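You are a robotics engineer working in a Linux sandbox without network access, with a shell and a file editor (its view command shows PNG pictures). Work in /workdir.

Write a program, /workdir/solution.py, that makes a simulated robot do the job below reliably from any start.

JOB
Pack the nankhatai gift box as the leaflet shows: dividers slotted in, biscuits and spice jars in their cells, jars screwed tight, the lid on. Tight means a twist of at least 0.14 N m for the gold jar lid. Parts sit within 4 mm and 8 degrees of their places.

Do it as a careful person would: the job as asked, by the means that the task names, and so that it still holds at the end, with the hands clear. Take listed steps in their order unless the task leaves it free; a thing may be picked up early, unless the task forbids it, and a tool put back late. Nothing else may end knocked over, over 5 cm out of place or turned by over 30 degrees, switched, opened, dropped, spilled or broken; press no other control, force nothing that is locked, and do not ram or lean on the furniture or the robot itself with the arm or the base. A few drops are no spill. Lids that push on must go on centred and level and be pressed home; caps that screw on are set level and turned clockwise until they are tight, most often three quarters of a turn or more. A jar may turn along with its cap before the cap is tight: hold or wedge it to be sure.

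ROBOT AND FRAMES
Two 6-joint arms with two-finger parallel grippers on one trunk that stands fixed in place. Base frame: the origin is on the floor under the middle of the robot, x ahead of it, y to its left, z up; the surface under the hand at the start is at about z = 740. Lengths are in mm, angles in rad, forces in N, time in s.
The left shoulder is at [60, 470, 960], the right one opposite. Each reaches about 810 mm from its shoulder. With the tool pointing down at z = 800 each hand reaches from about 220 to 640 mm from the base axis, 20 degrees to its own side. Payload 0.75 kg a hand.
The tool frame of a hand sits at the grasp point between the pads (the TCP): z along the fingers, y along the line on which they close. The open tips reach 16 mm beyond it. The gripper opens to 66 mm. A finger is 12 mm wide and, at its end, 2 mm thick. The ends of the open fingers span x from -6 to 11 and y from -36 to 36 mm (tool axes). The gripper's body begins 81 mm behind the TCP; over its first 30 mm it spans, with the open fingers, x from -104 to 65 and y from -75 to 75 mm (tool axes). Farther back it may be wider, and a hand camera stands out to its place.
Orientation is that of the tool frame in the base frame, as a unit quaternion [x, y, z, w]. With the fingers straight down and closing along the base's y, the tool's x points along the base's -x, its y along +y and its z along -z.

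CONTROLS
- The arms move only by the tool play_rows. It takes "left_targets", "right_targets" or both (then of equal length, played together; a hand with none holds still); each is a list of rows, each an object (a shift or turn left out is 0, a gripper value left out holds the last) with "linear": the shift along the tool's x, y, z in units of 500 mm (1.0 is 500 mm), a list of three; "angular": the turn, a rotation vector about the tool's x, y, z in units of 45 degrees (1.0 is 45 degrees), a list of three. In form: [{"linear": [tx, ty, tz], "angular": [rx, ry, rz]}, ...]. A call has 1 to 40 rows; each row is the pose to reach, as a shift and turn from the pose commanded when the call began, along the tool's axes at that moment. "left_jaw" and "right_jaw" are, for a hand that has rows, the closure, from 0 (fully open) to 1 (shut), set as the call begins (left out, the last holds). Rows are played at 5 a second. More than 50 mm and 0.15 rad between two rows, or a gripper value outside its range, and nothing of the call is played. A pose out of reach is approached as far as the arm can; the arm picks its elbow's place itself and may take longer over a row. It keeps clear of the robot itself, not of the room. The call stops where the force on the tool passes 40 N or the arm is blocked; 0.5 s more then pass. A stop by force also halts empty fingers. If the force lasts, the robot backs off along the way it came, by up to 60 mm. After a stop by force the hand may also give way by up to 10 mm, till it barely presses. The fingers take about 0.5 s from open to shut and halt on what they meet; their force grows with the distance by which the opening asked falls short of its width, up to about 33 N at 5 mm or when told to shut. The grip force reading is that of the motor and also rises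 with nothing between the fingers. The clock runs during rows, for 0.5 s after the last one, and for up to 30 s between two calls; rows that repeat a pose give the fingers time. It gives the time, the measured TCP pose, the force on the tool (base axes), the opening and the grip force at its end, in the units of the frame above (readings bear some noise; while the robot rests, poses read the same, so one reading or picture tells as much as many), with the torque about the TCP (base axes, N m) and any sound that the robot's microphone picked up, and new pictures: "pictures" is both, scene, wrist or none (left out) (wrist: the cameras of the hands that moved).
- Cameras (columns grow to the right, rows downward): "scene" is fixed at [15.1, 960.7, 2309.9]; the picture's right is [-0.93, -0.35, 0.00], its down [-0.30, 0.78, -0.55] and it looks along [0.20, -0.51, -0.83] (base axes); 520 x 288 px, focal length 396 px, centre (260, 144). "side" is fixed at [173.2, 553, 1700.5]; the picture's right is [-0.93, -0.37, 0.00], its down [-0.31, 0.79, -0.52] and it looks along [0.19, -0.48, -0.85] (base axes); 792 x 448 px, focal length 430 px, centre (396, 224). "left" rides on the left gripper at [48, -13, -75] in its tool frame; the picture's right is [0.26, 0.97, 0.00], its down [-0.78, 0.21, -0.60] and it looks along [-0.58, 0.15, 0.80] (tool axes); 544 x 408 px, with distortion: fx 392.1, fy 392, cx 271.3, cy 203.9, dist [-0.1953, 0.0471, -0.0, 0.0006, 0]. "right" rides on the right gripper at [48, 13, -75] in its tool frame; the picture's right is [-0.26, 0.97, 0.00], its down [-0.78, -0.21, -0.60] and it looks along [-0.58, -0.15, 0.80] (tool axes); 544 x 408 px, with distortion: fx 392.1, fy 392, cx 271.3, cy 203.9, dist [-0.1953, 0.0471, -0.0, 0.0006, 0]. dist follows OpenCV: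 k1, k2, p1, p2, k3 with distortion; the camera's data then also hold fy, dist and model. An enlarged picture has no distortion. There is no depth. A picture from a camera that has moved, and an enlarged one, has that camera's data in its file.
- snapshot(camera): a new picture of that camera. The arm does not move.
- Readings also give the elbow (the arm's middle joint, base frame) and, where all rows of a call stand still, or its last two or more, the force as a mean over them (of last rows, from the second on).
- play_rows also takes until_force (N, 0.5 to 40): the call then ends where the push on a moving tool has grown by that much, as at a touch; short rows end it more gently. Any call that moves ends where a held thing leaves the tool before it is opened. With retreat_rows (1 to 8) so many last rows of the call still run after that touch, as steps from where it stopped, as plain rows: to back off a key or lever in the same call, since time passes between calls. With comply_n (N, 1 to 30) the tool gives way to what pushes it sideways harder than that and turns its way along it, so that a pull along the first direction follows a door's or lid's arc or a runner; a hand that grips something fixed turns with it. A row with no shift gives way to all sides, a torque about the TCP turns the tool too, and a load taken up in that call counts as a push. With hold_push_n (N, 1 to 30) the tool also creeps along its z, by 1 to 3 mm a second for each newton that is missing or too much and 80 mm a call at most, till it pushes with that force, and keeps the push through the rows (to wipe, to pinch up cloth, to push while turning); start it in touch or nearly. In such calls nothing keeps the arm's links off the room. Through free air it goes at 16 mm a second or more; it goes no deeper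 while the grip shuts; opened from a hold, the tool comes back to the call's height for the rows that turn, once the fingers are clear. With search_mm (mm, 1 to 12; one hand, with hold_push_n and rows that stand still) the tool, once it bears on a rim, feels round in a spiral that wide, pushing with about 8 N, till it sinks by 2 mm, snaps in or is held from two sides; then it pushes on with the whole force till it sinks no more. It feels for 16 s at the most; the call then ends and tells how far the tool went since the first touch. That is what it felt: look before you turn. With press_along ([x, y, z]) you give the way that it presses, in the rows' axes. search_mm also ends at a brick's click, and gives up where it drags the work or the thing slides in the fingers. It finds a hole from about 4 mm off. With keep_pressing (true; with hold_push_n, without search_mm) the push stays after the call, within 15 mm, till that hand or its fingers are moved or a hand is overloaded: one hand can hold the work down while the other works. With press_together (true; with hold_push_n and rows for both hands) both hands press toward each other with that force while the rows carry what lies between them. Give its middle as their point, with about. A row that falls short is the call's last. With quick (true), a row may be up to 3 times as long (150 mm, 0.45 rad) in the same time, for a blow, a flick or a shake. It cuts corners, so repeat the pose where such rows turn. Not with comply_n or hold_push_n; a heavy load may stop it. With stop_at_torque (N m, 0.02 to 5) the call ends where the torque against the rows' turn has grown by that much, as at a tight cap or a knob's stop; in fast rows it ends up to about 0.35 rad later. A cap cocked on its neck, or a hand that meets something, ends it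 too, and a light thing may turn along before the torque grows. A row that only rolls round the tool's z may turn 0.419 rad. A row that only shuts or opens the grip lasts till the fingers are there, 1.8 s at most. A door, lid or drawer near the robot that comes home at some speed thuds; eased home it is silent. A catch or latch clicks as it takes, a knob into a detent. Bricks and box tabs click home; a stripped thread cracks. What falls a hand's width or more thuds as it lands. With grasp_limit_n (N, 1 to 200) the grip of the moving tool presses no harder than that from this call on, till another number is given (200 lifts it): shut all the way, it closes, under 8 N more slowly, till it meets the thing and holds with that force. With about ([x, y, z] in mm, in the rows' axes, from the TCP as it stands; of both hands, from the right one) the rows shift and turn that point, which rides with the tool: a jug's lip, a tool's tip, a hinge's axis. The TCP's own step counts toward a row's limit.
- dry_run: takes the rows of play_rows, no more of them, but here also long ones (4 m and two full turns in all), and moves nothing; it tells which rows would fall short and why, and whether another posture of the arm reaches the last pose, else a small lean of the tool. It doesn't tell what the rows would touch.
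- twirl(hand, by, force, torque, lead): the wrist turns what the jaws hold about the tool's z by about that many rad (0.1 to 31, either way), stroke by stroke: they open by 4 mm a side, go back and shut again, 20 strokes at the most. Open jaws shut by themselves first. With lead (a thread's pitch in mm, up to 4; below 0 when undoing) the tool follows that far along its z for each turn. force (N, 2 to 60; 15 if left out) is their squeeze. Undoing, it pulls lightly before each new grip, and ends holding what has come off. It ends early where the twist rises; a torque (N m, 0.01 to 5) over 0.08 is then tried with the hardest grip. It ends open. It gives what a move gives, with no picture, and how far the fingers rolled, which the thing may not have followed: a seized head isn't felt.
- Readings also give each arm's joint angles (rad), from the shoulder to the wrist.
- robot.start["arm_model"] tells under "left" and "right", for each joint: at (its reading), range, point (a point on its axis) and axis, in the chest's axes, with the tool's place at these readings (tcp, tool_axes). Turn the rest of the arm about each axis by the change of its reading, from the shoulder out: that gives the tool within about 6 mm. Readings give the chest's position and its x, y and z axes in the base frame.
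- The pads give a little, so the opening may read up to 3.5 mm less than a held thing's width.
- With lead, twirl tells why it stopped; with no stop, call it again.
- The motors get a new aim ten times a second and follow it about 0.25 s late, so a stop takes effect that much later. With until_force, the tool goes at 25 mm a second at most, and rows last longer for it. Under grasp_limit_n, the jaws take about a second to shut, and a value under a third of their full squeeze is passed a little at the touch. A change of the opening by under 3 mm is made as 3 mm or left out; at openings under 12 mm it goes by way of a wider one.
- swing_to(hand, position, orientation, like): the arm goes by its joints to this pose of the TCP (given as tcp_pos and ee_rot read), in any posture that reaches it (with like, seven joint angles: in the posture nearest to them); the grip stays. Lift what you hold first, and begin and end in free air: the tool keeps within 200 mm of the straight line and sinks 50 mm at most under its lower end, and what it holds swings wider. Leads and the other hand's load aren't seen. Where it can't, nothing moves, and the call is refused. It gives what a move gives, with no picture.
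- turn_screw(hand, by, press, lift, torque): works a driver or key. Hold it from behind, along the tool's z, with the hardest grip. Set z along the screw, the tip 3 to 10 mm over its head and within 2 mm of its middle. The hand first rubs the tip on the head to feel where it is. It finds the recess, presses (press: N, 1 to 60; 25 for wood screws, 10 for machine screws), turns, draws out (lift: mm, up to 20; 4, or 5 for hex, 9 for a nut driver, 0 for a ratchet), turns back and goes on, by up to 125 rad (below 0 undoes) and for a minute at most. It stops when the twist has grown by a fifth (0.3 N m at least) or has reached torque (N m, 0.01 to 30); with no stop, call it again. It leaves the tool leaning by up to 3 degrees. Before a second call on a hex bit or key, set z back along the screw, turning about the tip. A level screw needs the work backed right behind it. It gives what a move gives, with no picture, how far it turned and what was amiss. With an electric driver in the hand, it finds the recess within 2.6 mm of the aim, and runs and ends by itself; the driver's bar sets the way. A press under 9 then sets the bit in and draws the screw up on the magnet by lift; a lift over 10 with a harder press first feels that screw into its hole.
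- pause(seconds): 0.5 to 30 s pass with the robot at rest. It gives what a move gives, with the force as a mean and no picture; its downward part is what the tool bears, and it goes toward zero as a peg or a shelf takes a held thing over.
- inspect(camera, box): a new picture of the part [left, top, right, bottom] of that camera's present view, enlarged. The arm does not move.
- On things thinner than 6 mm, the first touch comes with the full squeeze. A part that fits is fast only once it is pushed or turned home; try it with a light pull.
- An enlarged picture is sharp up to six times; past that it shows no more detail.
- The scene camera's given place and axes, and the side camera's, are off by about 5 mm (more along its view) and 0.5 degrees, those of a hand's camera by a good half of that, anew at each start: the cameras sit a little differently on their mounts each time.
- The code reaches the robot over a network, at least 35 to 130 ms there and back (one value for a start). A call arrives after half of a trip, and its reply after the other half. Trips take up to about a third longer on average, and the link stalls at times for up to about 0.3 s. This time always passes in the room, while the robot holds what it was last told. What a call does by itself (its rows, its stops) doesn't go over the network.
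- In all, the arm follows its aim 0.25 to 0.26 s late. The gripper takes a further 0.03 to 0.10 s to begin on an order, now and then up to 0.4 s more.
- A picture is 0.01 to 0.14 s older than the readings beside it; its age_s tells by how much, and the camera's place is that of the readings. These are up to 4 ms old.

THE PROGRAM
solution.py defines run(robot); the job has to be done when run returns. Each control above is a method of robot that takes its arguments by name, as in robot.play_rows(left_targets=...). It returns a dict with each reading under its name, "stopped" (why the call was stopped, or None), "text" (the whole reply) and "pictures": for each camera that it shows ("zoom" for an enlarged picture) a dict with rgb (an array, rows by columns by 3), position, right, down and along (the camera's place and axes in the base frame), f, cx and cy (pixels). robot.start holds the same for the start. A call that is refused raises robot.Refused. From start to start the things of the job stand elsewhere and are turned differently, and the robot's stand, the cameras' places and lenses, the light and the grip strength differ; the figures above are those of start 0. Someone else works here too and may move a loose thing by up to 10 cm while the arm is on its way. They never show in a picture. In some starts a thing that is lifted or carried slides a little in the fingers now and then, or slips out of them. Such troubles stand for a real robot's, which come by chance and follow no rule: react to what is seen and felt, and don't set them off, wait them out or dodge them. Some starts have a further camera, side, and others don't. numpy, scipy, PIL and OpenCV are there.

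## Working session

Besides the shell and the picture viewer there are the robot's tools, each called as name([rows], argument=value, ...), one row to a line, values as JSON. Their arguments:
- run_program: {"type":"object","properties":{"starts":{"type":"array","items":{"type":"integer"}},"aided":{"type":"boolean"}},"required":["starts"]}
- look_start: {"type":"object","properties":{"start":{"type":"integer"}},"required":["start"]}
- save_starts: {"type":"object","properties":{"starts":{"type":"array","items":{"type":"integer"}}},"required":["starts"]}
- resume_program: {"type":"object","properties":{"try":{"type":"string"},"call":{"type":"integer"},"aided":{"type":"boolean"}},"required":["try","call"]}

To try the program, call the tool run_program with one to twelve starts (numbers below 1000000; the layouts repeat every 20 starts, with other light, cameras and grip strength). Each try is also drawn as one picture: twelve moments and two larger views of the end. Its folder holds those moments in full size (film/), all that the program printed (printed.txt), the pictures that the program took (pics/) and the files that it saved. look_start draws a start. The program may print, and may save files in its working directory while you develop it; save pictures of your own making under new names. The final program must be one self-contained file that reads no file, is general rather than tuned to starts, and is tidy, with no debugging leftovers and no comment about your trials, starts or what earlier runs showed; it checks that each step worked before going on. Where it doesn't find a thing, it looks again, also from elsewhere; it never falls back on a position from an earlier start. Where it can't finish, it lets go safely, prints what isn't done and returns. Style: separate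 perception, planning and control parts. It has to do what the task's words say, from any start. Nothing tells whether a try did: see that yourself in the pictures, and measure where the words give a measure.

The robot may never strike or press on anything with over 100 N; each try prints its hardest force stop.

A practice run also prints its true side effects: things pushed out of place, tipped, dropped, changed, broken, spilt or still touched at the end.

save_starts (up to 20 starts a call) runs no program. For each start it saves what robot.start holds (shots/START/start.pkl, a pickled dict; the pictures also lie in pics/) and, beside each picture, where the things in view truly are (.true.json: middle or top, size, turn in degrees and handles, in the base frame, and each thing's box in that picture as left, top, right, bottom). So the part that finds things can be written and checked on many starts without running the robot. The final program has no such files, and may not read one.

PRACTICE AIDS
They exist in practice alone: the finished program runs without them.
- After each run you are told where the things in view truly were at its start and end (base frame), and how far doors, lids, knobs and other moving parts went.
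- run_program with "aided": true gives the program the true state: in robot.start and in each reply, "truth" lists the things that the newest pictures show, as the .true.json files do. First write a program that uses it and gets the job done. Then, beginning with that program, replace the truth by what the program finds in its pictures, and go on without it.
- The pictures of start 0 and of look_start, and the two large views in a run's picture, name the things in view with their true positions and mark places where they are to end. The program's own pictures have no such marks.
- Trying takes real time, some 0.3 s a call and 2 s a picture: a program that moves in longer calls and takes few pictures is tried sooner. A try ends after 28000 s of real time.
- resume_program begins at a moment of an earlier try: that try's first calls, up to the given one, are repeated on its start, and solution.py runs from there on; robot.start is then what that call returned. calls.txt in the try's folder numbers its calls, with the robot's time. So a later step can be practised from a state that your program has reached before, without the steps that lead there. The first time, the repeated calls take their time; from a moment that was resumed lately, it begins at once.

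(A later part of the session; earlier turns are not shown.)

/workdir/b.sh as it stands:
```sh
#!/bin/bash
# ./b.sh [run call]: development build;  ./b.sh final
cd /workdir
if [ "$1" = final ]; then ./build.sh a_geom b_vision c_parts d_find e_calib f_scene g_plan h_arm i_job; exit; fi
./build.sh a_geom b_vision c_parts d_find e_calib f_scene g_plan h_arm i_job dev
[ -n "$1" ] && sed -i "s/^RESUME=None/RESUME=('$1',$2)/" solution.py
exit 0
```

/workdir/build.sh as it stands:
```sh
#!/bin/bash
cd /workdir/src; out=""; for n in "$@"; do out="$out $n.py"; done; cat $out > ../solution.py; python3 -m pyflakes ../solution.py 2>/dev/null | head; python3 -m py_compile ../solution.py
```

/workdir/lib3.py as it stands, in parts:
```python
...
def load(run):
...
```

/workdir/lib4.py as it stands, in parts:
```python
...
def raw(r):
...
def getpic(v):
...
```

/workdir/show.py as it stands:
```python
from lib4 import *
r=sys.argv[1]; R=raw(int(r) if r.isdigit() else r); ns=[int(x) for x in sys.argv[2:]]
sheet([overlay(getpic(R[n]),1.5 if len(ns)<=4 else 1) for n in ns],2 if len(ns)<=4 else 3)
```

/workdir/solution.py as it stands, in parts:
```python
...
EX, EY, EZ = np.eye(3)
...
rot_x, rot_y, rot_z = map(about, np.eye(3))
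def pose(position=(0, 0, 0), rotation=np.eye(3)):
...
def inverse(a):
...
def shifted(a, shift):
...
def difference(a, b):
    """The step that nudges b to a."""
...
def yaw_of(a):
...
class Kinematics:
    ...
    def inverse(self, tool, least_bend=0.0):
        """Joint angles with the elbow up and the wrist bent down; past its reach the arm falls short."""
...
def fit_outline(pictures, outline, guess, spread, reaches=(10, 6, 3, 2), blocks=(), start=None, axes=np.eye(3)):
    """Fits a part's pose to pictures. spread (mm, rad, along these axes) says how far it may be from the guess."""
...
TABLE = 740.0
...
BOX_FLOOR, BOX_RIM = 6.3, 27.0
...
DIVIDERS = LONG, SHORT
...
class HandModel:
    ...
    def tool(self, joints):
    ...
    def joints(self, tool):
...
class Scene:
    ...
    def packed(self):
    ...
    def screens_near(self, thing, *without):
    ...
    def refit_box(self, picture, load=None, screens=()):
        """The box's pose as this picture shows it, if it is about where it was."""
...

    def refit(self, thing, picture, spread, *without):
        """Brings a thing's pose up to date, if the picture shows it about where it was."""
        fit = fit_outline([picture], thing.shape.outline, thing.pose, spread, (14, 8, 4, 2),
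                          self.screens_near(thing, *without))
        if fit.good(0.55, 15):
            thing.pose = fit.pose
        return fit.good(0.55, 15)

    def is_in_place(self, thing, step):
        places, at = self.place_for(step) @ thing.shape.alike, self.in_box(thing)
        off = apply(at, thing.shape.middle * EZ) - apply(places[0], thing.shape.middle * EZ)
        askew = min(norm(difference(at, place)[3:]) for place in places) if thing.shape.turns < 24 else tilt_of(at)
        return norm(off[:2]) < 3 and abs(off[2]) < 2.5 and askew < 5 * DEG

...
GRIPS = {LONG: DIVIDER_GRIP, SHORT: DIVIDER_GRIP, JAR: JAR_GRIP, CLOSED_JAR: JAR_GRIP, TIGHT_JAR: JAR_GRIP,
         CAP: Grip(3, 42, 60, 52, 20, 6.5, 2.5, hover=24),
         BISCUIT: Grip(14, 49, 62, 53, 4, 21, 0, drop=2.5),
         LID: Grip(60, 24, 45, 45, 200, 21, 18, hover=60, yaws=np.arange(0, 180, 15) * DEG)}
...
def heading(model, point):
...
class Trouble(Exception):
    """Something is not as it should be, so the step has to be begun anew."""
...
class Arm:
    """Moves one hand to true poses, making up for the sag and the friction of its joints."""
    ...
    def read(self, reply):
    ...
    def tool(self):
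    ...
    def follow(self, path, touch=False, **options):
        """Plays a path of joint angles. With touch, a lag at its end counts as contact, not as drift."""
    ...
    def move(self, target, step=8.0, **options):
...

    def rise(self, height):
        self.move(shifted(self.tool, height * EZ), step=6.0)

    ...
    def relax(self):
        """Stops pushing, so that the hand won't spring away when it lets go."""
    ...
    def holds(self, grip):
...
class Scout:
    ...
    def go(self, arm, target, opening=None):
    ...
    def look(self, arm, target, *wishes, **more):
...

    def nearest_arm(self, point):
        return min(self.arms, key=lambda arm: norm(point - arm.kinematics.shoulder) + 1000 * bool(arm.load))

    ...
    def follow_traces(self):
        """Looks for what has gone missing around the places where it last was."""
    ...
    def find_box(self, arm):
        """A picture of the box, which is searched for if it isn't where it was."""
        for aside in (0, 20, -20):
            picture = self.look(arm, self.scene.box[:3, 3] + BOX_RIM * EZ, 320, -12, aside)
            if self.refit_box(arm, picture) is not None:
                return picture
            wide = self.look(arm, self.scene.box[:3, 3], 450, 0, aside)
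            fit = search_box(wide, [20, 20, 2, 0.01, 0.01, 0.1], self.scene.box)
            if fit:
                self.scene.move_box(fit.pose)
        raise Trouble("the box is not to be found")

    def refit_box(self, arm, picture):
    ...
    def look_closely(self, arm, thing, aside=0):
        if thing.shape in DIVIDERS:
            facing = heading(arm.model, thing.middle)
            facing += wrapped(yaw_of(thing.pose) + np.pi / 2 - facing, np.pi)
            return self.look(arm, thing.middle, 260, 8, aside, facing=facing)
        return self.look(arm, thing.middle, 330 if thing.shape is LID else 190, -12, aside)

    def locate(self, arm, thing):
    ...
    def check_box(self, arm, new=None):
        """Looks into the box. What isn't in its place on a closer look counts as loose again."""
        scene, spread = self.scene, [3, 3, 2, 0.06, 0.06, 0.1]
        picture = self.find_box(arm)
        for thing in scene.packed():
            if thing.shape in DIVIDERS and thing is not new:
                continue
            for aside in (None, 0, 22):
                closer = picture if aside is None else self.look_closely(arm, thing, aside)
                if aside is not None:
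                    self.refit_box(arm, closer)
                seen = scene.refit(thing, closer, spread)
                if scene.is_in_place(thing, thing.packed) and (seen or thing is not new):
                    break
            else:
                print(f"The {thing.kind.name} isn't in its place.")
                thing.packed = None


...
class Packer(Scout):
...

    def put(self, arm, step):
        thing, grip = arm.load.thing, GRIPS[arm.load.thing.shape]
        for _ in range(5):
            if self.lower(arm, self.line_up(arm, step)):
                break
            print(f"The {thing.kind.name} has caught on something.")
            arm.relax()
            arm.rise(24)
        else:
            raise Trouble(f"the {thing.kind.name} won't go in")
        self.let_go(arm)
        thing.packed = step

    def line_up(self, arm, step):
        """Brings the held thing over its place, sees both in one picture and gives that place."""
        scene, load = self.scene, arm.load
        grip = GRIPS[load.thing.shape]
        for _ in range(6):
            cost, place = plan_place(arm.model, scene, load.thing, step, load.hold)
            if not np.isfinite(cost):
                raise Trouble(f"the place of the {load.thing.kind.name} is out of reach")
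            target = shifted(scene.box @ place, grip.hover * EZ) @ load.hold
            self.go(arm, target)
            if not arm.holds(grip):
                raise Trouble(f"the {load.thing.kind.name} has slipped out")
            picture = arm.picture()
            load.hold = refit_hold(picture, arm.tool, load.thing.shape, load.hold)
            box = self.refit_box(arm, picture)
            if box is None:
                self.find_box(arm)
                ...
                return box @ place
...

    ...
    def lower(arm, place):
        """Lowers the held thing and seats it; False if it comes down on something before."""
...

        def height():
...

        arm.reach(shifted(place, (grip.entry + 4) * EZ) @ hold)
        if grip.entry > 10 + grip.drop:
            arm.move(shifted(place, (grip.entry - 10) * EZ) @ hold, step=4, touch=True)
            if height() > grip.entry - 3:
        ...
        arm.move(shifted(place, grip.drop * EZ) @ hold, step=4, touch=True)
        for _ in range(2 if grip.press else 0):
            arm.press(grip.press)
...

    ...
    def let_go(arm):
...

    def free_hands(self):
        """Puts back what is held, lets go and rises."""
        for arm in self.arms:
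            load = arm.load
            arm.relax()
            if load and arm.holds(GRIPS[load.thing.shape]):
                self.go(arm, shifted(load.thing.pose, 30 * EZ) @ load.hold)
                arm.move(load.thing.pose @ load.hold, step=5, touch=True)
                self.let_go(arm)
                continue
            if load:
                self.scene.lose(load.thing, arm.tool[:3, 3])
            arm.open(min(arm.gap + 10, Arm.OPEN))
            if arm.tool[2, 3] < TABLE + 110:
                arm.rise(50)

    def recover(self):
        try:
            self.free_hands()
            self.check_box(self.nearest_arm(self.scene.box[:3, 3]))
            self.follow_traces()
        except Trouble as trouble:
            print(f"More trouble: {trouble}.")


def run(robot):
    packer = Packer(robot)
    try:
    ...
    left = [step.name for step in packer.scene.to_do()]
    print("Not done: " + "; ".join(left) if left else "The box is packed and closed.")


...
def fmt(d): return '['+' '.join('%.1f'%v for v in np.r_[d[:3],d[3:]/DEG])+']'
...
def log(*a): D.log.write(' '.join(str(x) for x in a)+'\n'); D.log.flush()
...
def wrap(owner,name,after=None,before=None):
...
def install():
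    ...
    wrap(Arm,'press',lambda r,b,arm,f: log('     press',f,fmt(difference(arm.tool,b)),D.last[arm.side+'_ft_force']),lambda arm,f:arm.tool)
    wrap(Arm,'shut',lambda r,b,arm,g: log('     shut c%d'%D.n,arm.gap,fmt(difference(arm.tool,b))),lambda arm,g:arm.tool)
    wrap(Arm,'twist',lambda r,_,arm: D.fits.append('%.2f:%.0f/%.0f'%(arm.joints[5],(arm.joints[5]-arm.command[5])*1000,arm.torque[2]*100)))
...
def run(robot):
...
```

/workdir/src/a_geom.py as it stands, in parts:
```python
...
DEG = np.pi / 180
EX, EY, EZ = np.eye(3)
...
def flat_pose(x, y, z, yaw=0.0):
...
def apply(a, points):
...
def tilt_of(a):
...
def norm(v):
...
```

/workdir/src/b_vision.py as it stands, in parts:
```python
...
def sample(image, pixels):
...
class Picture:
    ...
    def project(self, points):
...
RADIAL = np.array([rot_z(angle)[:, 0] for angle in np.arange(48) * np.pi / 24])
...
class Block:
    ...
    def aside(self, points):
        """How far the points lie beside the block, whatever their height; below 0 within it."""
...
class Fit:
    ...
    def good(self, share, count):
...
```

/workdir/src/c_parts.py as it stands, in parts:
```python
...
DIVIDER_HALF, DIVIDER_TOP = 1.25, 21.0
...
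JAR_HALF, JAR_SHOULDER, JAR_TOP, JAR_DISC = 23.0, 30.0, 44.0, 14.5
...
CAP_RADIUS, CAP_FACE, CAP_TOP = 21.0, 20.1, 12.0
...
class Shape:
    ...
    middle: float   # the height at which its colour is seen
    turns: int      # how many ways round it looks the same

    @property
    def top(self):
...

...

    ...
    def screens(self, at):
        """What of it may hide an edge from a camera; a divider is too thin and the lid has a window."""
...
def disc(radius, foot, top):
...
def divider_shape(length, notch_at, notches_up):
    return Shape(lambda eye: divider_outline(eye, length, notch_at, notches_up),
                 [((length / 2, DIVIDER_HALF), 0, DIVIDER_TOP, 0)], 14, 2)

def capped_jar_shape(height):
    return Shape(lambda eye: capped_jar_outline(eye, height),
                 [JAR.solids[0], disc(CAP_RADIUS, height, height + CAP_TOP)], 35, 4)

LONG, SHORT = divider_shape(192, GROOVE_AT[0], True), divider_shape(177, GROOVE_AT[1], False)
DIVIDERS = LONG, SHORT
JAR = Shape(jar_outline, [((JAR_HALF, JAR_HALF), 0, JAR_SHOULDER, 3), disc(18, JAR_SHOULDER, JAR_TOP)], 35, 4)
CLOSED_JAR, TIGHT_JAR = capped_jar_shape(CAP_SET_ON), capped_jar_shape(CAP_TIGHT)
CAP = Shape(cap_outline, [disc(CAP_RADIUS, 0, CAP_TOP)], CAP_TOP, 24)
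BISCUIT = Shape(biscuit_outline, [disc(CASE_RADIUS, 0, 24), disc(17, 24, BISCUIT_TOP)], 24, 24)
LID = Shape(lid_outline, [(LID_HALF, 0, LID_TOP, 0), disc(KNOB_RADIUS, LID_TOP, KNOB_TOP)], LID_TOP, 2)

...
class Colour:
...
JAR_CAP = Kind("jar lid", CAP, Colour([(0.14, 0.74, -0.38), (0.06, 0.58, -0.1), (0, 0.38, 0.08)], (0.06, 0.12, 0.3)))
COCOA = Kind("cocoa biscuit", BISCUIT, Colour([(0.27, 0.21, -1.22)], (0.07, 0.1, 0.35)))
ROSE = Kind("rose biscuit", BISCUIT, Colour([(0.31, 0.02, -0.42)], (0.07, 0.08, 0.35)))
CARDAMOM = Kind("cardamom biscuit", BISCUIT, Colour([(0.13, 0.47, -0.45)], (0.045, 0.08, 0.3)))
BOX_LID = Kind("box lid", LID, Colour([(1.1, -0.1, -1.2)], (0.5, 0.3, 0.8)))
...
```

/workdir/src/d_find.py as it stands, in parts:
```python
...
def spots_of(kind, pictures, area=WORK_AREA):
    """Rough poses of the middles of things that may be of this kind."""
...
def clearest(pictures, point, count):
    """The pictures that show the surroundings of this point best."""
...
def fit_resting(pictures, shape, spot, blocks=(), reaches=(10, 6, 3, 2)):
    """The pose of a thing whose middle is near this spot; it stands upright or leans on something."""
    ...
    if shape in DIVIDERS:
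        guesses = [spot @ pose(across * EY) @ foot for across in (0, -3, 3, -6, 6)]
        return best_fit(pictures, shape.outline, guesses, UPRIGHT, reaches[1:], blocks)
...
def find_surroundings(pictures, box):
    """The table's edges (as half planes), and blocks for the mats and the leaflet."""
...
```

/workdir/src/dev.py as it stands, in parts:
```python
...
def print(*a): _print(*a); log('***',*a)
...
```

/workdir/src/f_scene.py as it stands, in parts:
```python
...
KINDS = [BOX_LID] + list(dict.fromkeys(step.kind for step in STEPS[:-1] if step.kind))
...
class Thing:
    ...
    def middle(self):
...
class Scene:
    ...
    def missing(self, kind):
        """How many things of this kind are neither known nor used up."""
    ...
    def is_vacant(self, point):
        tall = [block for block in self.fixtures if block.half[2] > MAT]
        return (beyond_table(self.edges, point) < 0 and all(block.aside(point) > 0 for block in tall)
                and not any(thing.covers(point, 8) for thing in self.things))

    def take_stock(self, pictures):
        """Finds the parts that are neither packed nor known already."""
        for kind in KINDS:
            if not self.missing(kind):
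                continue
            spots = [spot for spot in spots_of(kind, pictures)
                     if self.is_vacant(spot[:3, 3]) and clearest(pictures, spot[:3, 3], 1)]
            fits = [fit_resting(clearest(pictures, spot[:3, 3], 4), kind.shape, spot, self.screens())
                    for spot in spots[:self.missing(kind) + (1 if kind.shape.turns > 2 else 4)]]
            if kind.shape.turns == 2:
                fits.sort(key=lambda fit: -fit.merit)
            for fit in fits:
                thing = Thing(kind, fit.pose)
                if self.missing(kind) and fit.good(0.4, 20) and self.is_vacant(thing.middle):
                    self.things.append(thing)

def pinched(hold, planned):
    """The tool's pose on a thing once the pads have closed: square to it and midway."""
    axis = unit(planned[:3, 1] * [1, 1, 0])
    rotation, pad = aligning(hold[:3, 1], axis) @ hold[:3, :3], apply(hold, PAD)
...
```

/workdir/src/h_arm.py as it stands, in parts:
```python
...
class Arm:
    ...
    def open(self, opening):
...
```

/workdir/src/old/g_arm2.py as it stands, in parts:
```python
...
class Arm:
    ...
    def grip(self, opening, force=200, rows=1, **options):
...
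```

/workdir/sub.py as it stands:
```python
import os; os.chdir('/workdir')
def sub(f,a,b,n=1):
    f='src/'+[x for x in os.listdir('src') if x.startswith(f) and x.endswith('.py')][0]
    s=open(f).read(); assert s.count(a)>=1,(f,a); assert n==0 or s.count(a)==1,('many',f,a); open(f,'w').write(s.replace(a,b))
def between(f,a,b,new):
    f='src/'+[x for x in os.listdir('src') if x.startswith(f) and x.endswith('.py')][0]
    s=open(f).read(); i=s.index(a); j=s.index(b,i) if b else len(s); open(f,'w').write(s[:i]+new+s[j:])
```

View /workdir/v/o.png

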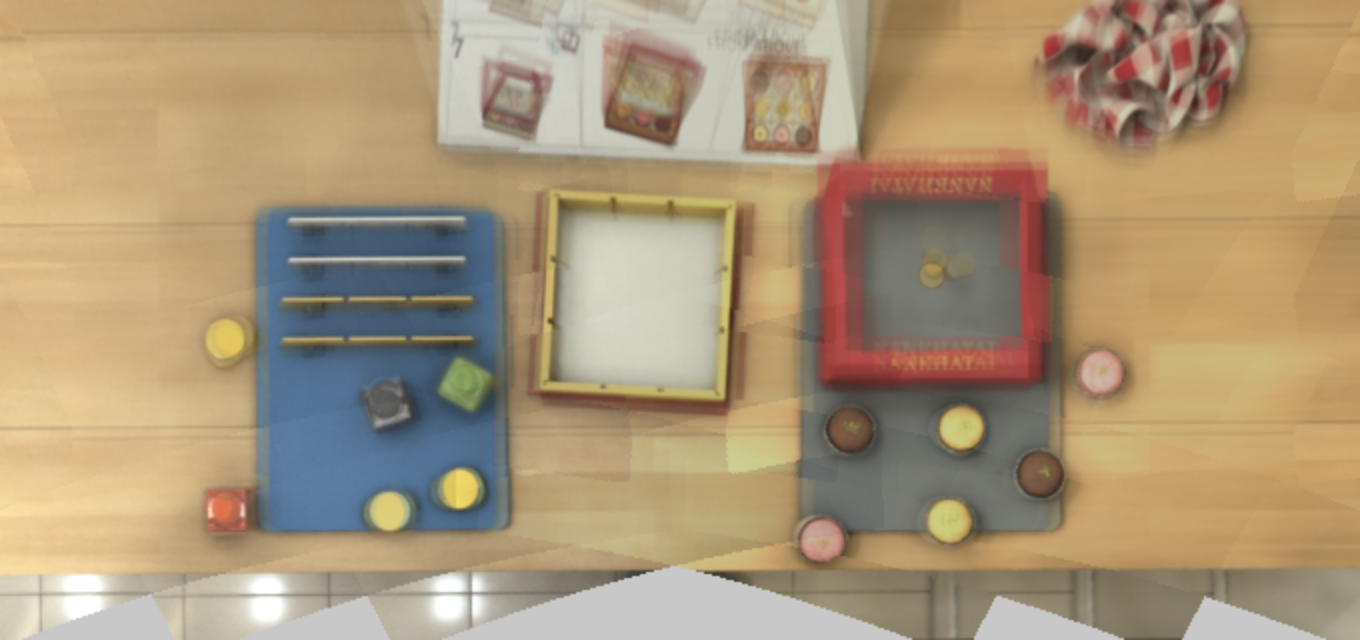

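```bash
cd /workdir; grep sight runs/029_start42/dev.txt | cut -c1-100 | tail -12; cat > t44.py <<'E'
from lib4 import *
np.set_printoptions(precision=2)
T=pickle.load(open('/workdir/truth_all.pkl','rb'))
import collections
for d in sorted(glob.glob('runs/02[89]_*')):
    r=d[5:]; s=int(r.split('start')[1]); R=raw(r)
    ps=[getpic(v) for n,v in R.items() if 'survey' in v[1]][:18]
    print(r,'cast',[R[p.n][5] for p in (ps[0],ps[-1])])
    for t in T[s%20]:
        if 'biscuit' in t['name']:
            c=np.array(t['centre'])+[0,0,10]
            out=[]
            for p in clearest(ps,c,3):
                px=p.project(c+10*RADIAL[::3]); out.append(np.median(sample(p.tones,px[None])[0],0))
            print('  ',t['name'][:5],*out, p.rgb[int(px[0,1]),int(px[0,0])])
E
python3 t44.py
```

```text
  p11 sight left 340/408 True cost 18
  p12 sight right 237/347 True cost 19
  p13 sight right 243/247 True cost 23
  p14 sight right 267/274 True cost 24
  p15 sight right 339/372 True cost 27
  p16 sight right 276/285 True cost 29
  p17 sight right 253/271 True cost 31
  p18 sight right 313/369 True cost 33
  p19 sight right 217/238 True cost 33
  p20 sight right 288/371 True cost 38
  p21 sight right 309/373 True cost 43
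  p22 sight left 264/267 True cost 44
028_start0 cast [array([-0.02,  0.02,  5.18], dtype=float32), array([0.03, 0.03, 5.1 ], dtype=float32)]
   carda [ 0.13  0.45 -0.28] [ 0.13  0.48 -0.31] [ 0.14  0.45 -0.2 ] [175. 148.  92.]
   rose  [ 0.32  0.02 -0.32] [ 0.32  0.01 -0.3 ] [ 0.32  0.02 -0.43] [146. 103. 100.]
   cocoa [ 0.26  0.19 -1.09] [ 0.27  0.2  -1.14] [63. 44. 36.]
   cocoa [ 0.26  0.2  -1.06] [ 0.27  0.2  -1.22] [ 0.26  0.18 -1.12] [39. 30. 26.]
   rose  [ 0.32  0.01 -0.35] [ 0.31  0.   -0.26] [152. 104.  98.]
   carda [ 0.13  0.46 -0.3 ] [ 0.14  0.48 -0.37] [ 0.13  0.46 -0.28] [158. 132.  78.]
029_start40 cast [array([0.04, 0.01, 5.31], dtype=float32), array([0.05, 0.01, 5.37], dtype=float32)]
   carda [ 0.13  0.48 -0.22] [ 0.1   0.47 -0.17] [ 0.14  0.49 -0.23] [218. 182. 112.]
   rose  [ 0.33  0.04 -0.38] [ 0.32  0.03 -0.37] [ 0.32  0.06 -0.36] [178. 119. 110.]
   cocoa [ 0.31  0.25 -0.88] [ 0.31  0.27 -1.02] [92. 63. 48.]
   cocoa [ 0.29  0.22 -0.97] [ 0.29  0.23 -1.06] [ 0.29  0.19 -1.12] [96. 66. 55.]
   rose  [ 0.33  0.05 -0.34] [ 0.32  0.04 -0.21] [199. 130. 121.]
   carda [ 0.14  0.49 -0.3 ] [ 0.15  0.5  -0.38] [ 0.14  0.5  -0.29] [202. 160.  95.]
029_start42 cast [array([ 0.02, -0.03,  5.23], dtype=float32), array([ 0.  , -0.09,  5.56], dtype=float32)]
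   carda [ 0.01  0.53 -0.15] [ 0.09  0.54 -0.22] [-0.    0.47 -0.13] [252. 249. 151.]
   rose  [ 0.29  0.1  -0.2 ] [ 0.2   0.1  -0.14] [ 0.31  0.03 -0.43] [158. 115. 118.]
   cocoa [ 0.29  0.27 -0.81] [ 0.28  0.24 -0.88] [ 0.29  0.28 -0.73] [146. 111.  91.]
   cocoa [ 0.31  0.28 -0.86] [ 0.31  0.28 -0.8 ] [ 0.3   0.27 -0.79] [143. 112.  87.]
   rose  [ 0.11  0.11 -0.09] [ 0.19  0.1  -0.14] [ 0.25  0.11 -0.18] [246. 196. 176.]
   carda [ 0.01  0.51 -0.15] [ 0.03  0.53 -0.17] [ 0.02  0.53 -0.17] [253. 235. 140.]
029_start43 cast [array([0.08, 0.03, 5.22], dtype=float32), array([0.06, 0.01, 5.2 ], dtype=float32)]
   carda [ 0.14  0.46 -0.3 ] [ 0.14  0.47 -0.38] [162. 130.  77.]
   rose  [ 0.32  0.   -0.26] [ 0.31  0.02 -0.3 ] [174. 113. 109.]
   cocoa [ 0.27  0.19 -1.03] [ 0.26  0.21 -1.01] [84. 65. 44.]
   cocoa [ 0.26  0.23 -0.98] [ 0.27  0.22 -1.03] [ 0.25  0.19 -0.97] [83. 58. 48.]
   rose  [ 0.32  0.02 -0.23] [ 0.31  0.02 -0.24] [167. 118. 104.]
   carda [ 0.13  0.44 -0.25] [ 0.13  0.46 -0.28] [ 0.13  0.45 -0.19] [192. 161.  98.]
029_start45 cast [array([0.05, 0.07, 5.18], dtype=float32), array([-0.01,  0.04,  5.17], dtype=float32)]
   carda [ 0.13  0.46 -0.31] [ 0.12  0.46 -0.48] [ 0.13  0.46 -0.36] [150. 129.  74.]
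   rose  [ 0.31  0.01 -0.39] [ 0.31  0.01 -0.28] [ 0.31  0.01 -0.44] [149. 104.  93.]
   cocoa [ 0.26  0.2  -1.09] [ 0.25  0.2  -1.04] [ 0.27  0.21 -1.12] [70. 63. 36.]
   cocoa [ 0.27  0.22 -1.17] [ 0.26  0.22 -1.09] [69. 66. 35.]
   rose  [ 0.32  0.03 -0.32] [ 0.33  0.02 -0.39] [136. 115.  88.]
   carda [ 0.13  0.47 -0.32] [ 0.12  0.47 -0.5 ] [ 0.13  0.48 -0.35] [146. 134. 116.]
029_start46 cast [array([0.02, 0.04, 5.22], dtype=float32), array([0.07, 0.08, 5.23], dtype=float32)]
   carda [ 0.14  0.46 -0.37] [ 0.13  0.47 -0.53] [ 0.13  0.45 -0.33] [182. 147.  84.]
   rose  [ 0.33  0.05 -0.21] [ 0.34  0.06 -0.32] [ 0.33  0.05 -0.15] [209. 145. 134.]
   cocoa [ 0.26  0.2  -1.1 ] [ 0.26  0.21 -1.18] [70. 50. 39.]
   cocoa [ 0.33  0.27 -0.83] [ 0.31  0.27 -0.82] [ 0.33  0.31 -0.89] [97. 69. 39.]
   rose  [ 0.31  0.   -0.38] [ 0.3   0.   -0.33] [164. 115. 101.]
   carda [ 0.12  0.44 -0.39] [ 0.12  0.44 -0.36] [ 0.13  0.46 -0.53] [152. 121.  68.]
029_start49 cast [array([0.04, 0.03, 5.07], dtype=float32), array([0.06, 0.01, 5.23], dtype=float32)]
   carda [ 0.14  0.47 -0.4 ] [ 0.15  0.47 -0.49] [ 0.14  0.46 -0.41] [148. 117.  72.]
   rose  [ 0.31  0.02 -0.29] [ 0.32  0.01 -0.32] [ 0.31  0.02 -0.32] [176. 118. 113.]
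   cocoa [ 0.26  0.19 -1.16] [ 0.26  0.21 -1.13] [73. 54. 46.]
   cocoa [ 0.26  0.22 -1.21] [ 0.26  0.2  -1.11] [ 0.25  0.2  -1.12] [69. 50. 42.]
   rose  [ 0.31  0.02 -0.37] [ 0.32  0.02 -0.43] [ 0.32  0.02 -0.51] [142.  97.  94.]
   carda [ 0.14  0.47 -0.33] [ 0.14  0.46 -0.39] [ 0.13  0.47 -0.45] [155. 123.  70.]
```

```bash
cd /workdir; python3 show.py 029_start43 65 66 67 69; sed -n 118,137p runs/029_start43/dev.txt | cut -c1-150
```

```text
  p61 box 224/283 [0.1 0.3 0.1 -0.0 -0.1 -0.1] 
     move c193 [0.8 1.4 -0.8 -0.1 0.2 0.2] e1.11 tilt 6 gap 1.5
     move c194 [0.6 2.2 -1.6 0.2 -0.1 0.1] e1.11 tilt 6 gap 1.5
     move c195 [0.2 -0.4 0.2 0.1 0.2 0.3] e1.09 tilt 6 gap 1.5
     move c196 [0.4 -2.3 5.1 -0.6 -0.4 -0.1] e1.11 tilt 6 gap 1.5
     move c197 [-0.5 -1.0 3.9 -0.3 -0.3 -0.2] e1.12 tilt 6 gap 1.5
     press 5 [0.7 0.4 -2.4 -0.2 -0.0 0.1] [-0.4, 0.8, 10.8]
     press 5 [0.1 0.1 -0.0 0.0 -0.0 -0.0] [-2.6, 5.6, 17.3]
  lower True [0.4 -0.9 1.7 -0.6 -0.3 -0.1]
  p62 box 457/645 [0.7 -1.1 -0.5 0.1 -0.0 0.0] 
    p62 in box short divider 71/72 [4.8 0.2 2.5 0.2 -14.4 -0.2]  OFF
  p63 box 386/485 [0.3 -0.2 -0.1 0.1 -0.1 0.1] 
    p63 in box short divider 72/72 [9.2 0.2 3.7 0.2 -28.0 -0.1]  OFF
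  p64 box 384/499 [0.1 -0.5 0.3 -0.0 -0.0 -0.0] 
    p64 in box short divider 70/70 [10.2 0.1 4.0 0.7 -30.4 0.1]  OFF
*** The short divider isn't in its place.
STEP 2 short divider in its place call 208 t 346 real 437
  locate left short divider [350.5 -36.6 750.3]
  p65 resting 64/81 [0.1 5.1 0.8 0.0 -0.0 -0.3] z 749.2
  p66 refit short divider 37/45 [0.0 0.1 -0.3 3.8 -0.0 0.2] 
```

View /workdir/v/o.png

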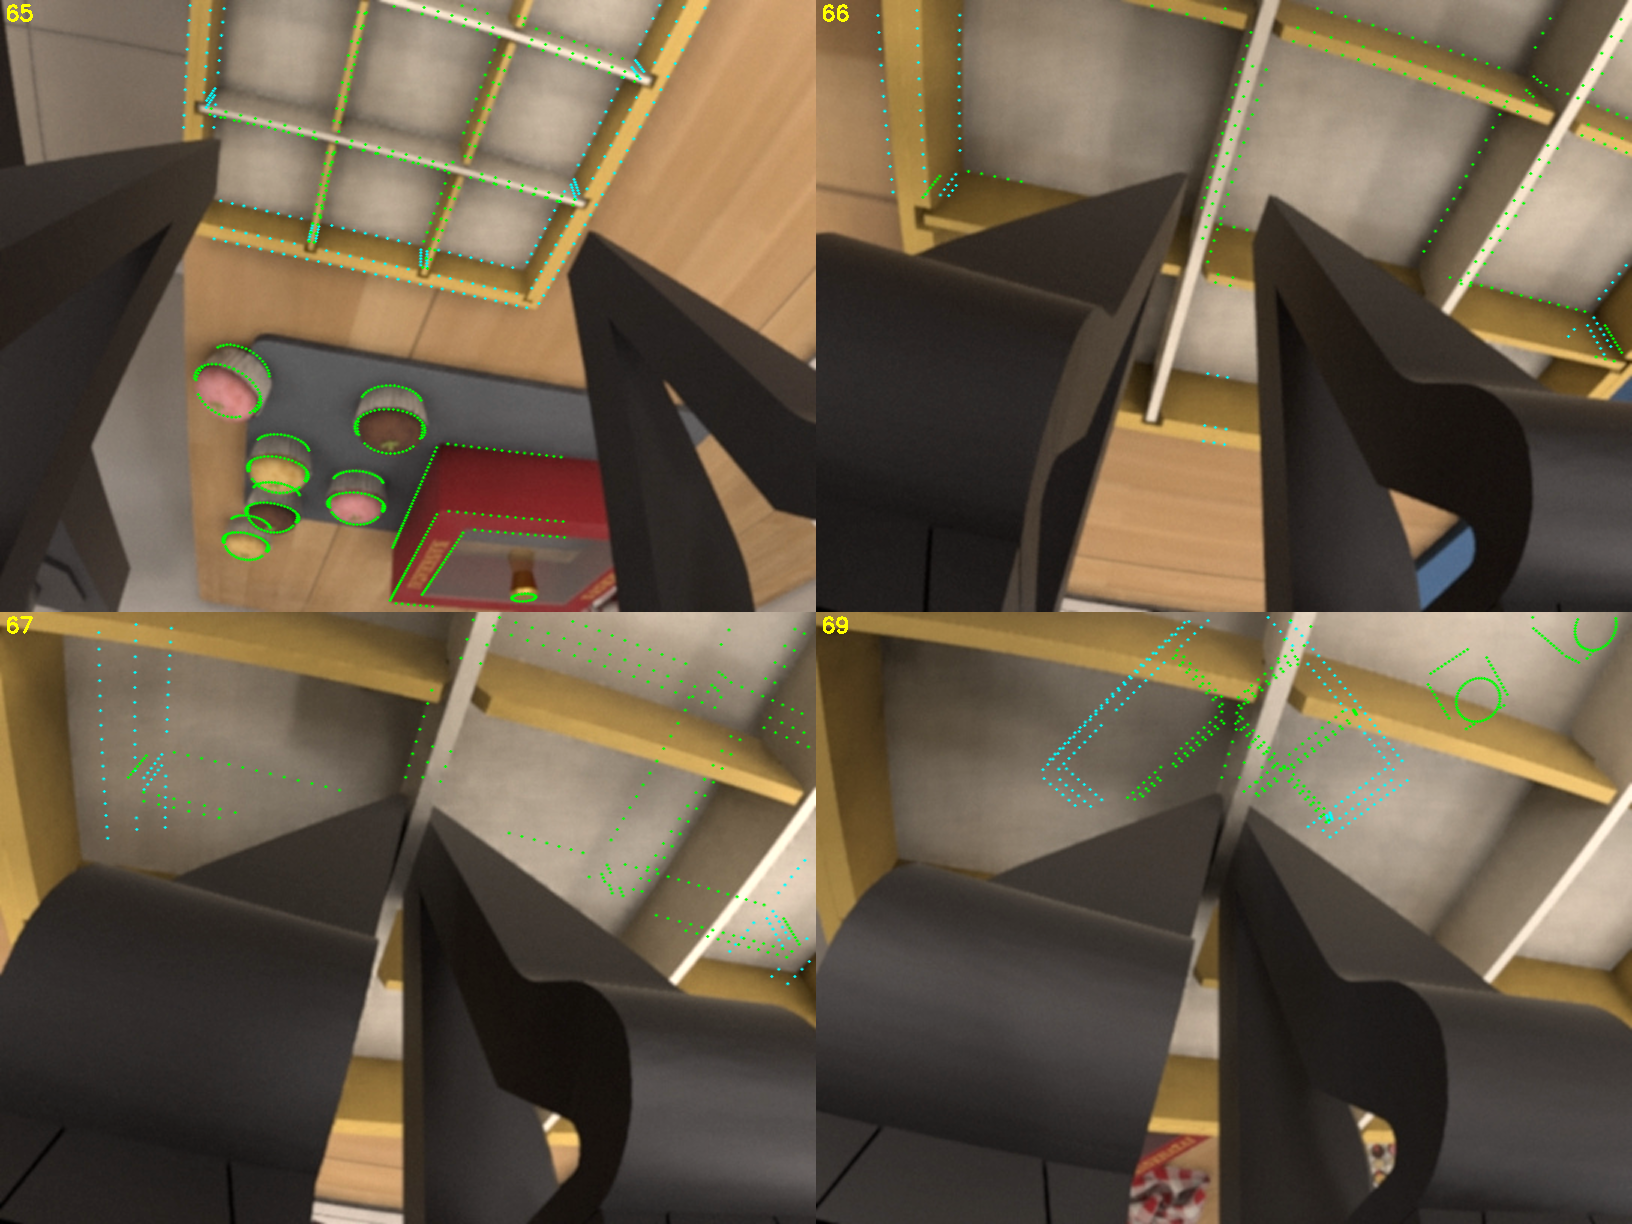

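```bash
cd /workdir; cat > t45.py <<'E'
from lib4 import *
T=pickle.load(open('/workdir/truth_all.pkl','rb'))
for d in sorted(glob.glob('runs/02[89]_*')):
    r=d[5:]; s=int(r.split('start')[1]); R=raw(r)
    ps=[getpic(v) for n,v in R.items() if 'survey' in v[1]][:18]
    print(r)
    for t in T[s%20]:
        c=np.array(t['centre'],float); foot=t['foot_top_z'][0]
        if 'biscuit' in t['name'] or 'gold jar' in t['name']:
            out=[]
            for sh in (CAP,BISCUIT) if t['name'][:4] in('card','gold') else (BISCUIT,):
                spot=flat_pose(c[0],c[1],746+sh.middle)
                f=fit_resting(clearest(ps,spot[:3,3],4),sh,spot,[])
                out.append('%s %d/%d=%.2f %s t%.0f'%('cap' if sh is CAP else 'bis',f.matched,f.seen,f.share,apply(f.pose,(6 if sh is CAP else 16.5)*EZ)-c,tilt_of(f.pose)/DEG))
            print('  ',t['name'][:5],t['tilt'],*out)
E
python3 t45.py
```

```text
028_start0
   carda 0 cap 106/175=0.61 [0.  1.7 2.7] t14 bis 119/258=0.46 [-0.8  1.8  1.4] t0
   rose  0 bis 133/226=0.59 [-0.8  1.9  2.3] t0
   cocoa 0 bis 99/180=0.55 [-0.9  1.4  0.1] t0
   cocoa 0 bis 139/280=0.50 [-0.5  1.8 -0.1] t0
   rose  0 bis 97/192=0.51 [-0.6  1.   2. ] t6
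   carda 0 cap 113/208=0.54 [-0.3  1.7  3.8] t0 bis 160/297=0.54 [-0.9  2.   2. ] t5
   gold  0 cap 111/132=0.84 [-0.4  1.2  0.1] t0 bis 88/217=0.41 [-1.6  1.6  0.9] t15
029_start40
   carda 0 cap 118/170=0.69 [-1.1  1.9  3.5] t13 bis 151/238=0.63 [-1.1  1.8  2.1] t0
   rose  0 bis 143/220=0.65 [-1.7  1.   3.3] t7
   cocoa 0 bis 119/183=0.65 [-0.5  1.6 -0.7] t0
   cocoa 0 bis 157/246=0.64 [-0.8  2.2  1.8] t7
   rose  0 bis 111/191=0.58 [-1.3  0.9  0.7] t0
   carda 0 cap 130/193=0.67 [-0.9  1.8  4.8] t11 bis 159/238=0.67 [-1.2  1.8  2.7] t0
   gold  0 cap 110/131=0.84 [-0.4  1.6 -0.2] t0 bis 73/214=0.34 [-1.8  3.6  5.2] t31
029_start42
   carda 0 cap 140/167=0.84 [3.6 0.3 1.4] t14 bis 146/248=0.59 [3.5 1.2 0.7] t6
   rose  18 bis 125/207=0.60 [2.7 0.3 0.6] t16
   cocoa 0 bis 142/242=0.59 [2.9 1.7 1.8] t0
   cocoa 0 bis 132/258=0.51 [3.7 2.  1.9] t8
   rose  0 bis 224/325=0.69 [3.  2.3 1. ] t0
   carda 0 cap 112/166=0.67 [3.4 1.2 4.9] t9 bis 145/241=0.60 [2.4 1.6 3.4] t0
   gold  0 cap 226/228=0.99 [-0.9  1.6  0.1] t0 bis 125/351=0.36 [-0.4  3.2  3.9] t41
029_start43
   carda 0 cap 101/136=0.74 [1.2 0.2 3.8] t12 bis 115/181=0.64 [ 1.5 -0.3  1.1] t7
   rose  18 bis 111/188=0.59 [ 3.  -0.4 -1.7] t14
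   cocoa 0 bis 109/179=0.61 [ 1.4 -0.2 -0.2] t0
   cocoa 0 bis 129/244=0.53 [ 1.8 -0.7  1.1] t0
   rose  0 bis 102/185=0.55 [ 1.9 -1.3  2.4] t8
   carda 0 cap 121/180=0.67 [ 2.1 -1.1  2.7] t10 bis 127/254=0.50 [1.8 0.3 2.1] t0
   gold  0 cap 191/199=0.96 [ 6.  -0.5 -0.1] t0 bis 84/242=0.35 [6.1 1.4 4.6] t34
029_start45
   carda 0 cap 112/146=0.77 [4.8 1.1 2.2] t11 bis 125/236=0.53 [4.8 1.1 2.7] t18
   rose  0 bis 167/286=0.58 [4.  1.5 0.8] t0
   cocoa 0 bis 109/201=0.54 [ 4.9  1.2 -1.3] t0
   cocoa 0 bis 102/191=0.53 [ 4.1  1.4 -2.2] t0
   rose  0 bis 126/192=0.66 [ 4.6  0.9 -0.8] t5
   carda 0 cap 137/186=0.74 [4.5 0.7 1.6] t14 bis 141/236=0.60 [3.8 0.9 1.1] t7
   gold  0 cap 114/114=1.00 [2.1 1.7 1.9] t0 bis 70/193=0.36 [1.2 4.2 5.7] t34
029_start46
   carda 0 cap 113/160=0.71 [ 1.7 -1.9  4.3] t11 bis 152/229=0.66 [ 1.4 -2.1  2.4] t0
   rose  0 bis 186/287=0.65 [ 1.7 -2.5  1.6] t0
   cocoa 0 bis 124/192=0.65 [ 1.9 -2.1 -0.4] t7
   cocoa 0 bis 154/252=0.61 [ 2.  -2.7 -1.5] t0
   rose  0 bis 123/192=0.64 [ 1.5 -2.5  1.4] t0
   carda 0 cap 155/214=0.72 [ 1.3 -2.2  3.5] t12 bis 168/296=0.57 [ 1.2 -2.4  1.5] t0
   gold  0 cap 135/159=0.85 [ 4.3 -1.6  0.2] t0 bis 84/233=0.36 [ 6.3 -1.3  2.4] t37
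029_start49
   carda 0 cap 113/144=0.78 [-1.6  4.2  2.5] t15 bis 149/257=0.58 [-2.4  4.9  2.9] t9
   rose  0 bis 160/266=0.60 [-4.   4.2  3.1] t0
   cocoa 0 bis 99/190=0.52 [-0.5  5.7 -0.8] t5
   cocoa 0 bis 164/289=0.57 [-4.3  5.4  0.4] t0
   rose  0 bis 204/271=0.75 [ 1.1  5.4 -0.1] t5
   carda 0 cap 142/199=0.71 [-2.1  3.7  2.5] t11 bis 173/276=0.63 [-2.5  4.5  1.8] t0
   gold  0 cap 128/144=0.89 [-11.7   2.6   0.4] t0 bis 79/214=0.37 [-11.7   4.7   7.8] t16
```

```bash
cd /workdir; cat > e1.py <<'E'
from sub import *
sub('c_',"""    turns: int      # how many ways round it looks the same
""","""    turns: int      # how many ways round it looks the same
    clarity: float  # the share of its outline that a picture usually matches
""")
sub('c_',"0, DIVIDER_TOP, 0)], 14, 2)","0, DIVIDER_TOP, 0)], 14, 2, 0.85)")
sub('c_',"height + CAP_TOP)], 35, 4)","height + CAP_TOP)], 35, 4, 0.8)")
sub('c_',"""JAR = Shape(jar_outline, [((JAR_HALF, JAR_HALF), 0, JAR_SHOULDER, 3), disc(18, JAR_SHOULDER, JAR_TOP)], 35, 4)""",
"""JAR = Shape(jar_outline, [((JAR_HALF, JAR_HALF), 0, JAR_SHOULDER, 3), disc(18, JAR_SHOULDER, JAR_TOP)], 35, 4, 0.8)""")
sub('c_',"CAP_TOP, 24)","CAP_TOP, 24, 0.9)")
sub('c_',"BISCUIT_TOP)], 24, 24)","BISCUIT_TOP)], 24, 24, 0.58)")
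sub('c_',"LID_TOP, 2)","LID_TOP, 2, 0.7)")
sub('c_',"Colour([(0.27, 0.21, -1.22)], (0.07, 0.1, 0.35))","Colour([(0.28, 0.22, -1.1)], (0.07, 0.1, 0.4))")
sub('c_',"Colour([(0.31, 0.02, -0.42)], (0.07, 0.08, 0.35))","Colour([(0.31, 0.02, -0.4), (0.16, 0.1, -0.1)], (0.07, 0.08, 0.35))")
sub('c_',"Colour([(0.13, 0.47, -0.45)], (0.045, 0.08, 0.3))","Colour([(0.13, 0.47, -0.4), (0.03, 0.5, -0.15)], (0.045, 0.08, 0.3))")
between('f_',"    def take_stock","\n\ndef pinched",'''    def take_stock(self, pictures):
        """Finds the parts that are neither packed nor known already; the clearest sightings count first."""
        found = []
        for kind in filter(self.missing, KINDS):
            spots = [spot for spot in spots_of(kind, pictures)
                     if self.is_vacant(spot[:3, 3]) and clearest(pictures, spot[:3, 3], 1)]
            for spot in spots[:self.missing(kind) + 4]:
                fit = fit_resting(clearest(pictures, spot[:3, 3], 4), kind.shape, spot, self.screens())
                if fit.good(0.68 * kind.shape.clarity, 20):
                    found.append((fit.share / kind.shape.clarity, Thing(kind, fit.pose)))
        for _, thing in sorted(found, key=lambda sighting: -sighting[0]):
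            if self.missing(thing.kind) and self.is_vacant(thing.middle):
                self.things.append(thing)
''')
sub('f_',"all(block.aside(point) > 0 for block in tall)","all(block.aside(point) > 12 for block in tall)")
sub('d_',"for across in (0, -3, 3, -6, 6)]","for across in (0, -2, 2, -4, 4, -6, 6, -9, 9, -12, 12)]")
E
python3 e1.py; cat > t46.py <<'E'
from lib4 import *
T=pickle.load(open('/workdir/truth_all.pkl','rb'))
_fr=fit_resting; LOG=[]
def fit_resting(ps,shape,spot,*a):
    f=_fr(ps,shape,spot,*a); LOG.append((shape,f)); return f
key={'long divider':'long divider','short divider':'short divider','saffron jar':'saffron','pistachio jar':'pistachio','clove jar':'clove','jar lid':'gold jar','box lid':'box lid','cocoa biscuit':'cocoa','rose biscuit':'rose','cardamom biscuit':'cardamom'}
for d in sorted(sum((glob.glob('runs/'+a) for a in sys.argv[1:]),[])):
    r=d[5:]; s=int(r.split('start')[1]); R=raw(r); t0=time.time()
    ps=[getpic(v) for n,v in R.items() if 'survey' in v[1]][:18]
    sc=ps[-1].scene; sc.things=[]; sc.edges,sc.fixtures=find_surroundings(ps,sc.box); LOG.clear(); sc.take_stock(ps)
    out=[]
    for t in sc.things:
        tr=[x for x in T[s%20] if key[t.kind.name] in x['name']]
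        e=min([norm(np.array(x['centre'][:2])-t.middle[:2]) for x in tr] or [-1])
        f=[f for sh,f in LOG if f.pose is t.pose][0]
        out.append('%s %.2f %.0f'%(t.kind.name[:4],f.share,e))
    rej=['%s%.2f'%({LONG:'L',SHORT:'S',JAR:'J',CAP:'C',BISCUIT:'B',LID:'D'}[sh],f.share) for sh,f in LOG if not any(f.pose is t.pose for t in sc.things) and f.good(0.68*sh.clarity,20)]
    print(r,'%.0fs'%(time.time()-t0),[k.name for k in KINDS if sc.missing(k)],'|'.join(sorted(out)),'\n    rej',*rej)
E
python3 t46.py '02[89]_*'
```

```text
Traceback (most recent call last):
  File "/workdir/t46.py", line 15, in <module>
    f=[f for sh,f in LOG if f.pose is t.pose][0]
      ~~~~~~~~~~~~~~~~~~~~~~~~~~~~~~~~~~~~~~~^^^
IndexError: list index out of range
```

```bash
cd /workdir; sed -i 's/^key=/import lib4; lib4.fit_resting=fit_resting\nkey=/' t46.py; python3 t46.py '02[89]_*'
```

```text
028_start0 18s [] box  0.93 1|card 0.48 2|card 0.52 2|clov 0.70 2|coco 0.50 2|coco 0.54 2|jar  0.84 1|jar  0.84 88|jar  0.92 215|long 0.84 1|long 0.95 1|pist 0.88 1|rose 0.49 1|rose 0.58 3|saff 0.83 1|shor 0.87 1|shor 0.95 1 
    rej L0.63 L0.60 S0.64
029_start40 19s [] box  0.89 2|card 0.63 2|card 0.65 2|clov 0.77 2|coco 0.63 3|coco 0.66 2|jar  0.80 88|jar  0.84 2|jar  0.92 214|long 0.90 1|long 0.90 1|pist 0.83 2|rose 0.57 2|rose 0.65 2|saff 0.85 1|shor 0.89 1|shor 0.90 1 
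    rej L0.66 L0.61 C0.69
029_start42 22s [] box  0.93 4|card 0.59 3|card 0.60 3|clov 0.65 2|coco 0.51 3|coco 0.56 3|jar  0.72 279|jar  0.89 240|jar  0.99 2|long 0.94 2|long 0.96 1|pist 0.87 2|rose 0.59 1|rose 0.69 3|saff 0.83 1|shor 0.94 2|shor 0.95 2 
    rej L0.61 L0.62 C0.82 C0.66 B0.40
029_start43 20s [] box  0.85 2|card 0.49 2|card 0.63 1|clov 0.65 6|coco 0.52 2|coco 0.61 1|jar  0.74 230|jar  0.76 99|jar  0.97 6|long 0.89 6|long 0.90 6|pist 0.73 6|rose 0.54 2|rose 0.61 1|saff 0.82 5|shor 0.90 5|shor 0.91 5 
    rej L0.60 L0.63
029_start45 20s [] box  0.93 4|card 0.54 3|card 0.59 5|clov 0.60 2|coco 0.54 4|coco 0.59 5|jar  0.94 246|jar  0.96 161|jar  1.00 3|long 0.93 4|long 0.97 5|pist 0.83 4|rose 0.59 4|rose 0.60 5|saff 0.79 4|shor 0.93 5|shor 0.95 5 
    rej J0.55
029_start46 21s [] box  0.89 3|card 0.55 3|card 0.71 2|clov 0.87 4|coco 0.60 3|coco 0.65 2|jar  0.85 5|jar  0.86 59|jar  0.92 149|long 0.92 4|long 0.95 4|pist 0.76 4|rose 0.61 3|rose 0.66 3|saff 0.90 5|shor 0.93 5|shor 0.94 5 
    rej L0.66 S0.67 B0.49
029_start49 20s [] box  0.95 8|card 0.58 6|card 0.63 5|clov 0.65 16|coco 0.51 5|coco 0.56 7|jar  0.64 99|jar  0.73 143|jar  0.89 12|long 0.80 12|long 0.94 11|pist 0.86 9|rose 0.61 6|rose 0.75 6|saff 0.82 12|shor 0.94 12|shor 0.97 12 
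    rej S0.73
```

```bash
cd /workdir; cat > e2.py <<'E'
from sub import *
sub('c_',"clarity: float  # the share of its outline that a picture usually matches","proof: float    # the share of its outline that has to match before it counts as found")
sub('c_',"14, 2, 0.85)","14, 2, 0.75)")
sub('c_',"35, 4, 0.8)","35, 4, 0.5)",0)
sub('c_',"CAP_TOP, 24, 0.9)","CAP_TOP, 24, 0.6)")
sub('c_',"24, 24, 0.58)","24, 24, 0.4)")
sub('c_',"LID_TOP, 2, 0.7)","LID_TOP, 2, 0.55)")
sub('f_',"fit.good(0.68 * kind.shape.clarity, 20)","fit.good(kind.shape.proof, 20)")
sub('f_',"fit.share / kind.shape.clarity","fit.share / kind.shape.proof")
between('f_',"    def refit(self","    def is_in_place",'''    def refit(self, thing, picture, spread, *without):
        """Brings a thing's pose up to date, if the picture shows it about where it was."""
        fit = fit_outline([picture], thing.shape.outline, thing.pose, spread, (14, 8, 4, 2),
                          self.screens_near(thing, *without), axes=thing.pose[:3, :3])
        seen = fit.good(min(thing.shape.proof, 0.55), 15)
        if seen:
            thing.pose = fit.pose
        return seen

''')
sub('i_',"""            if fit.good(0.55, 15):
                thing.pose = fit.pose""","""            if fit.good(thing.shape.proof, 15):
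                thing.pose = fit.pose""")
sub('i_',"""            picture = self.look(arm, self.scene.box[:3, 3] + BOX_RIM * EZ, 320, -12, aside)
""","""            picture = self.look_over(arm, self.scene.box[:3, 3] + BOX_RIM * EZ, aside)
""")
sub('i_',"""    def nearest_arm(""","""    def look_over(self, arm, middle, aside=0):
        \"\"\"A picture of the whole box or lid.\"\"\"
        return self.look(arm, middle - 45 * rot_z(heading(arm.model, middle))[:, 0], 320, -12, aside)

    def nearest_arm(""")
sub('i_',"""        return self.look(arm, thing.middle, 330 if thing.shape is LID else 190, -12, aside)
""","""        if thing.shape is LID:
            return self.look_over(arm, thing.middle, aside)
        return self.look(arm, thing.middle, 190, -12, aside)
""")
between('i_',"        scene, spread = self.scene, [3, 3, 2","                if scene.is_in_place",'''        scene, picture = self.scene, self.find_box(arm)
        for thing in scene.packed():
            if thing.shape in DIVIDERS and thing is not new:
                continue
            spread = [1, 0.7, 2, 0.003, 0.03, 0.01] if thing.shape in DIVIDERS else [3, 3, 2, 0.06, 0.06, 0.1]
            for aside in (None, 0, 22):
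                closer = picture if aside is None else self.look_closely(arm, thing, aside)
                if aside is not None:
                    self.refit_box(arm, closer)
                seen = scene.refit(thing, closer, spread)
''')
between('i_',"    def put(","    def line_up",'''    def put(self, arm, step):
        thing = arm.load.thing
        for _ in range(5):
            place = self.line_up(arm, step)
            if self.lower(arm, place):
                break
            print(f"The {thing.kind.name} has caught on something.")
            arm.relax()
            arm.rise(24)
        else:
            raise Trouble(f"the {thing.kind.name} won't go in")
        self.let_go(arm)
        thing.pose, thing.packed = place, step

''')
between('i_',"        if grip.entry > 10 + grip.drop:","        for _ in range(2 if",'''        for level in sorted({max(grip.entry - 10, grip.drop), grip.drop}, reverse=True):
            arm.move(shifted(place, level * EZ) @ hold, step=4, touch=True)
            if height() > level + 6.5:
                arm.wiggle(shifted(place, (height() - 7) * EZ) @ hold)
                arm.move(shifted(place, level * EZ) @ hold, step=4, touch=True)
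            if height() > level + 6.5:
                return False
''')
sub('h_',"""    def rise(""","""    def wiggle(self, target):
        \"\"\"Circles round the target, so that an edge that has caught can find its way.\"\"\"
        ways = np.vstack([1.2 * RADIAL[::6], 2.2 * RADIAL[::6], [0 * EX]])
        self.follow(list(self.model.joints(shifted(target, ways))), touch=True)

    def rise(""")
between('i_',"    def free_hands","def run(",'''    def free_hands(self):
        """Puts back what is held, lets go and rises."""
        for arm in self.arms:
            load = arm.load
            arm.relax()
            if load and arm.holds(GRIPS[load.thing.shape]):
                self.go(arm, shifted(load.thing.pose, 30 * EZ) @ load.hold)
                arm.move(load.thing.pose @ load.hold, step=5, touch=True)
                self.let_go(arm)
                continue
            if load:
                fallen = arm.tool @ inverse(load.hold)
                load.thing.pose = flat_pose(*fallen[:2, 3], load.thing.pose[2, 3], yaw_of(fallen))
            arm.open(min(arm.gap + 10, Arm.OPEN))
            if arm.tool[2, 3] < TABLE + 110:
                arm.rise(50)

    def recover(self):
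        try:
            self.free_hands()
            self.check_box(self.nearest_arm(self.scene.box[:3, 3]))
            self.follow_traces()
        except Trouble as trouble:
            print(f"More trouble: {trouble}.")


''')
sub('i_','''    print("Not done: " + "; ".join(left) if left else''','''    print(f"Not done: {len(left)} steps, from '{left[0]}' on." if left else''')
sub('dev',"    wrap(Arm,'shut'","    wrap(Arm,'wiggle',lambda r,b,arm,T: log('     wiggle',fmt(difference(arm.tool,T))))\n    wrap(Arm,'shut'")
E
python3 e2.py; ./b.sh; python3 -c "import ast;ast.parse(open('solution.py').read())"
```

```text
(no output)
```

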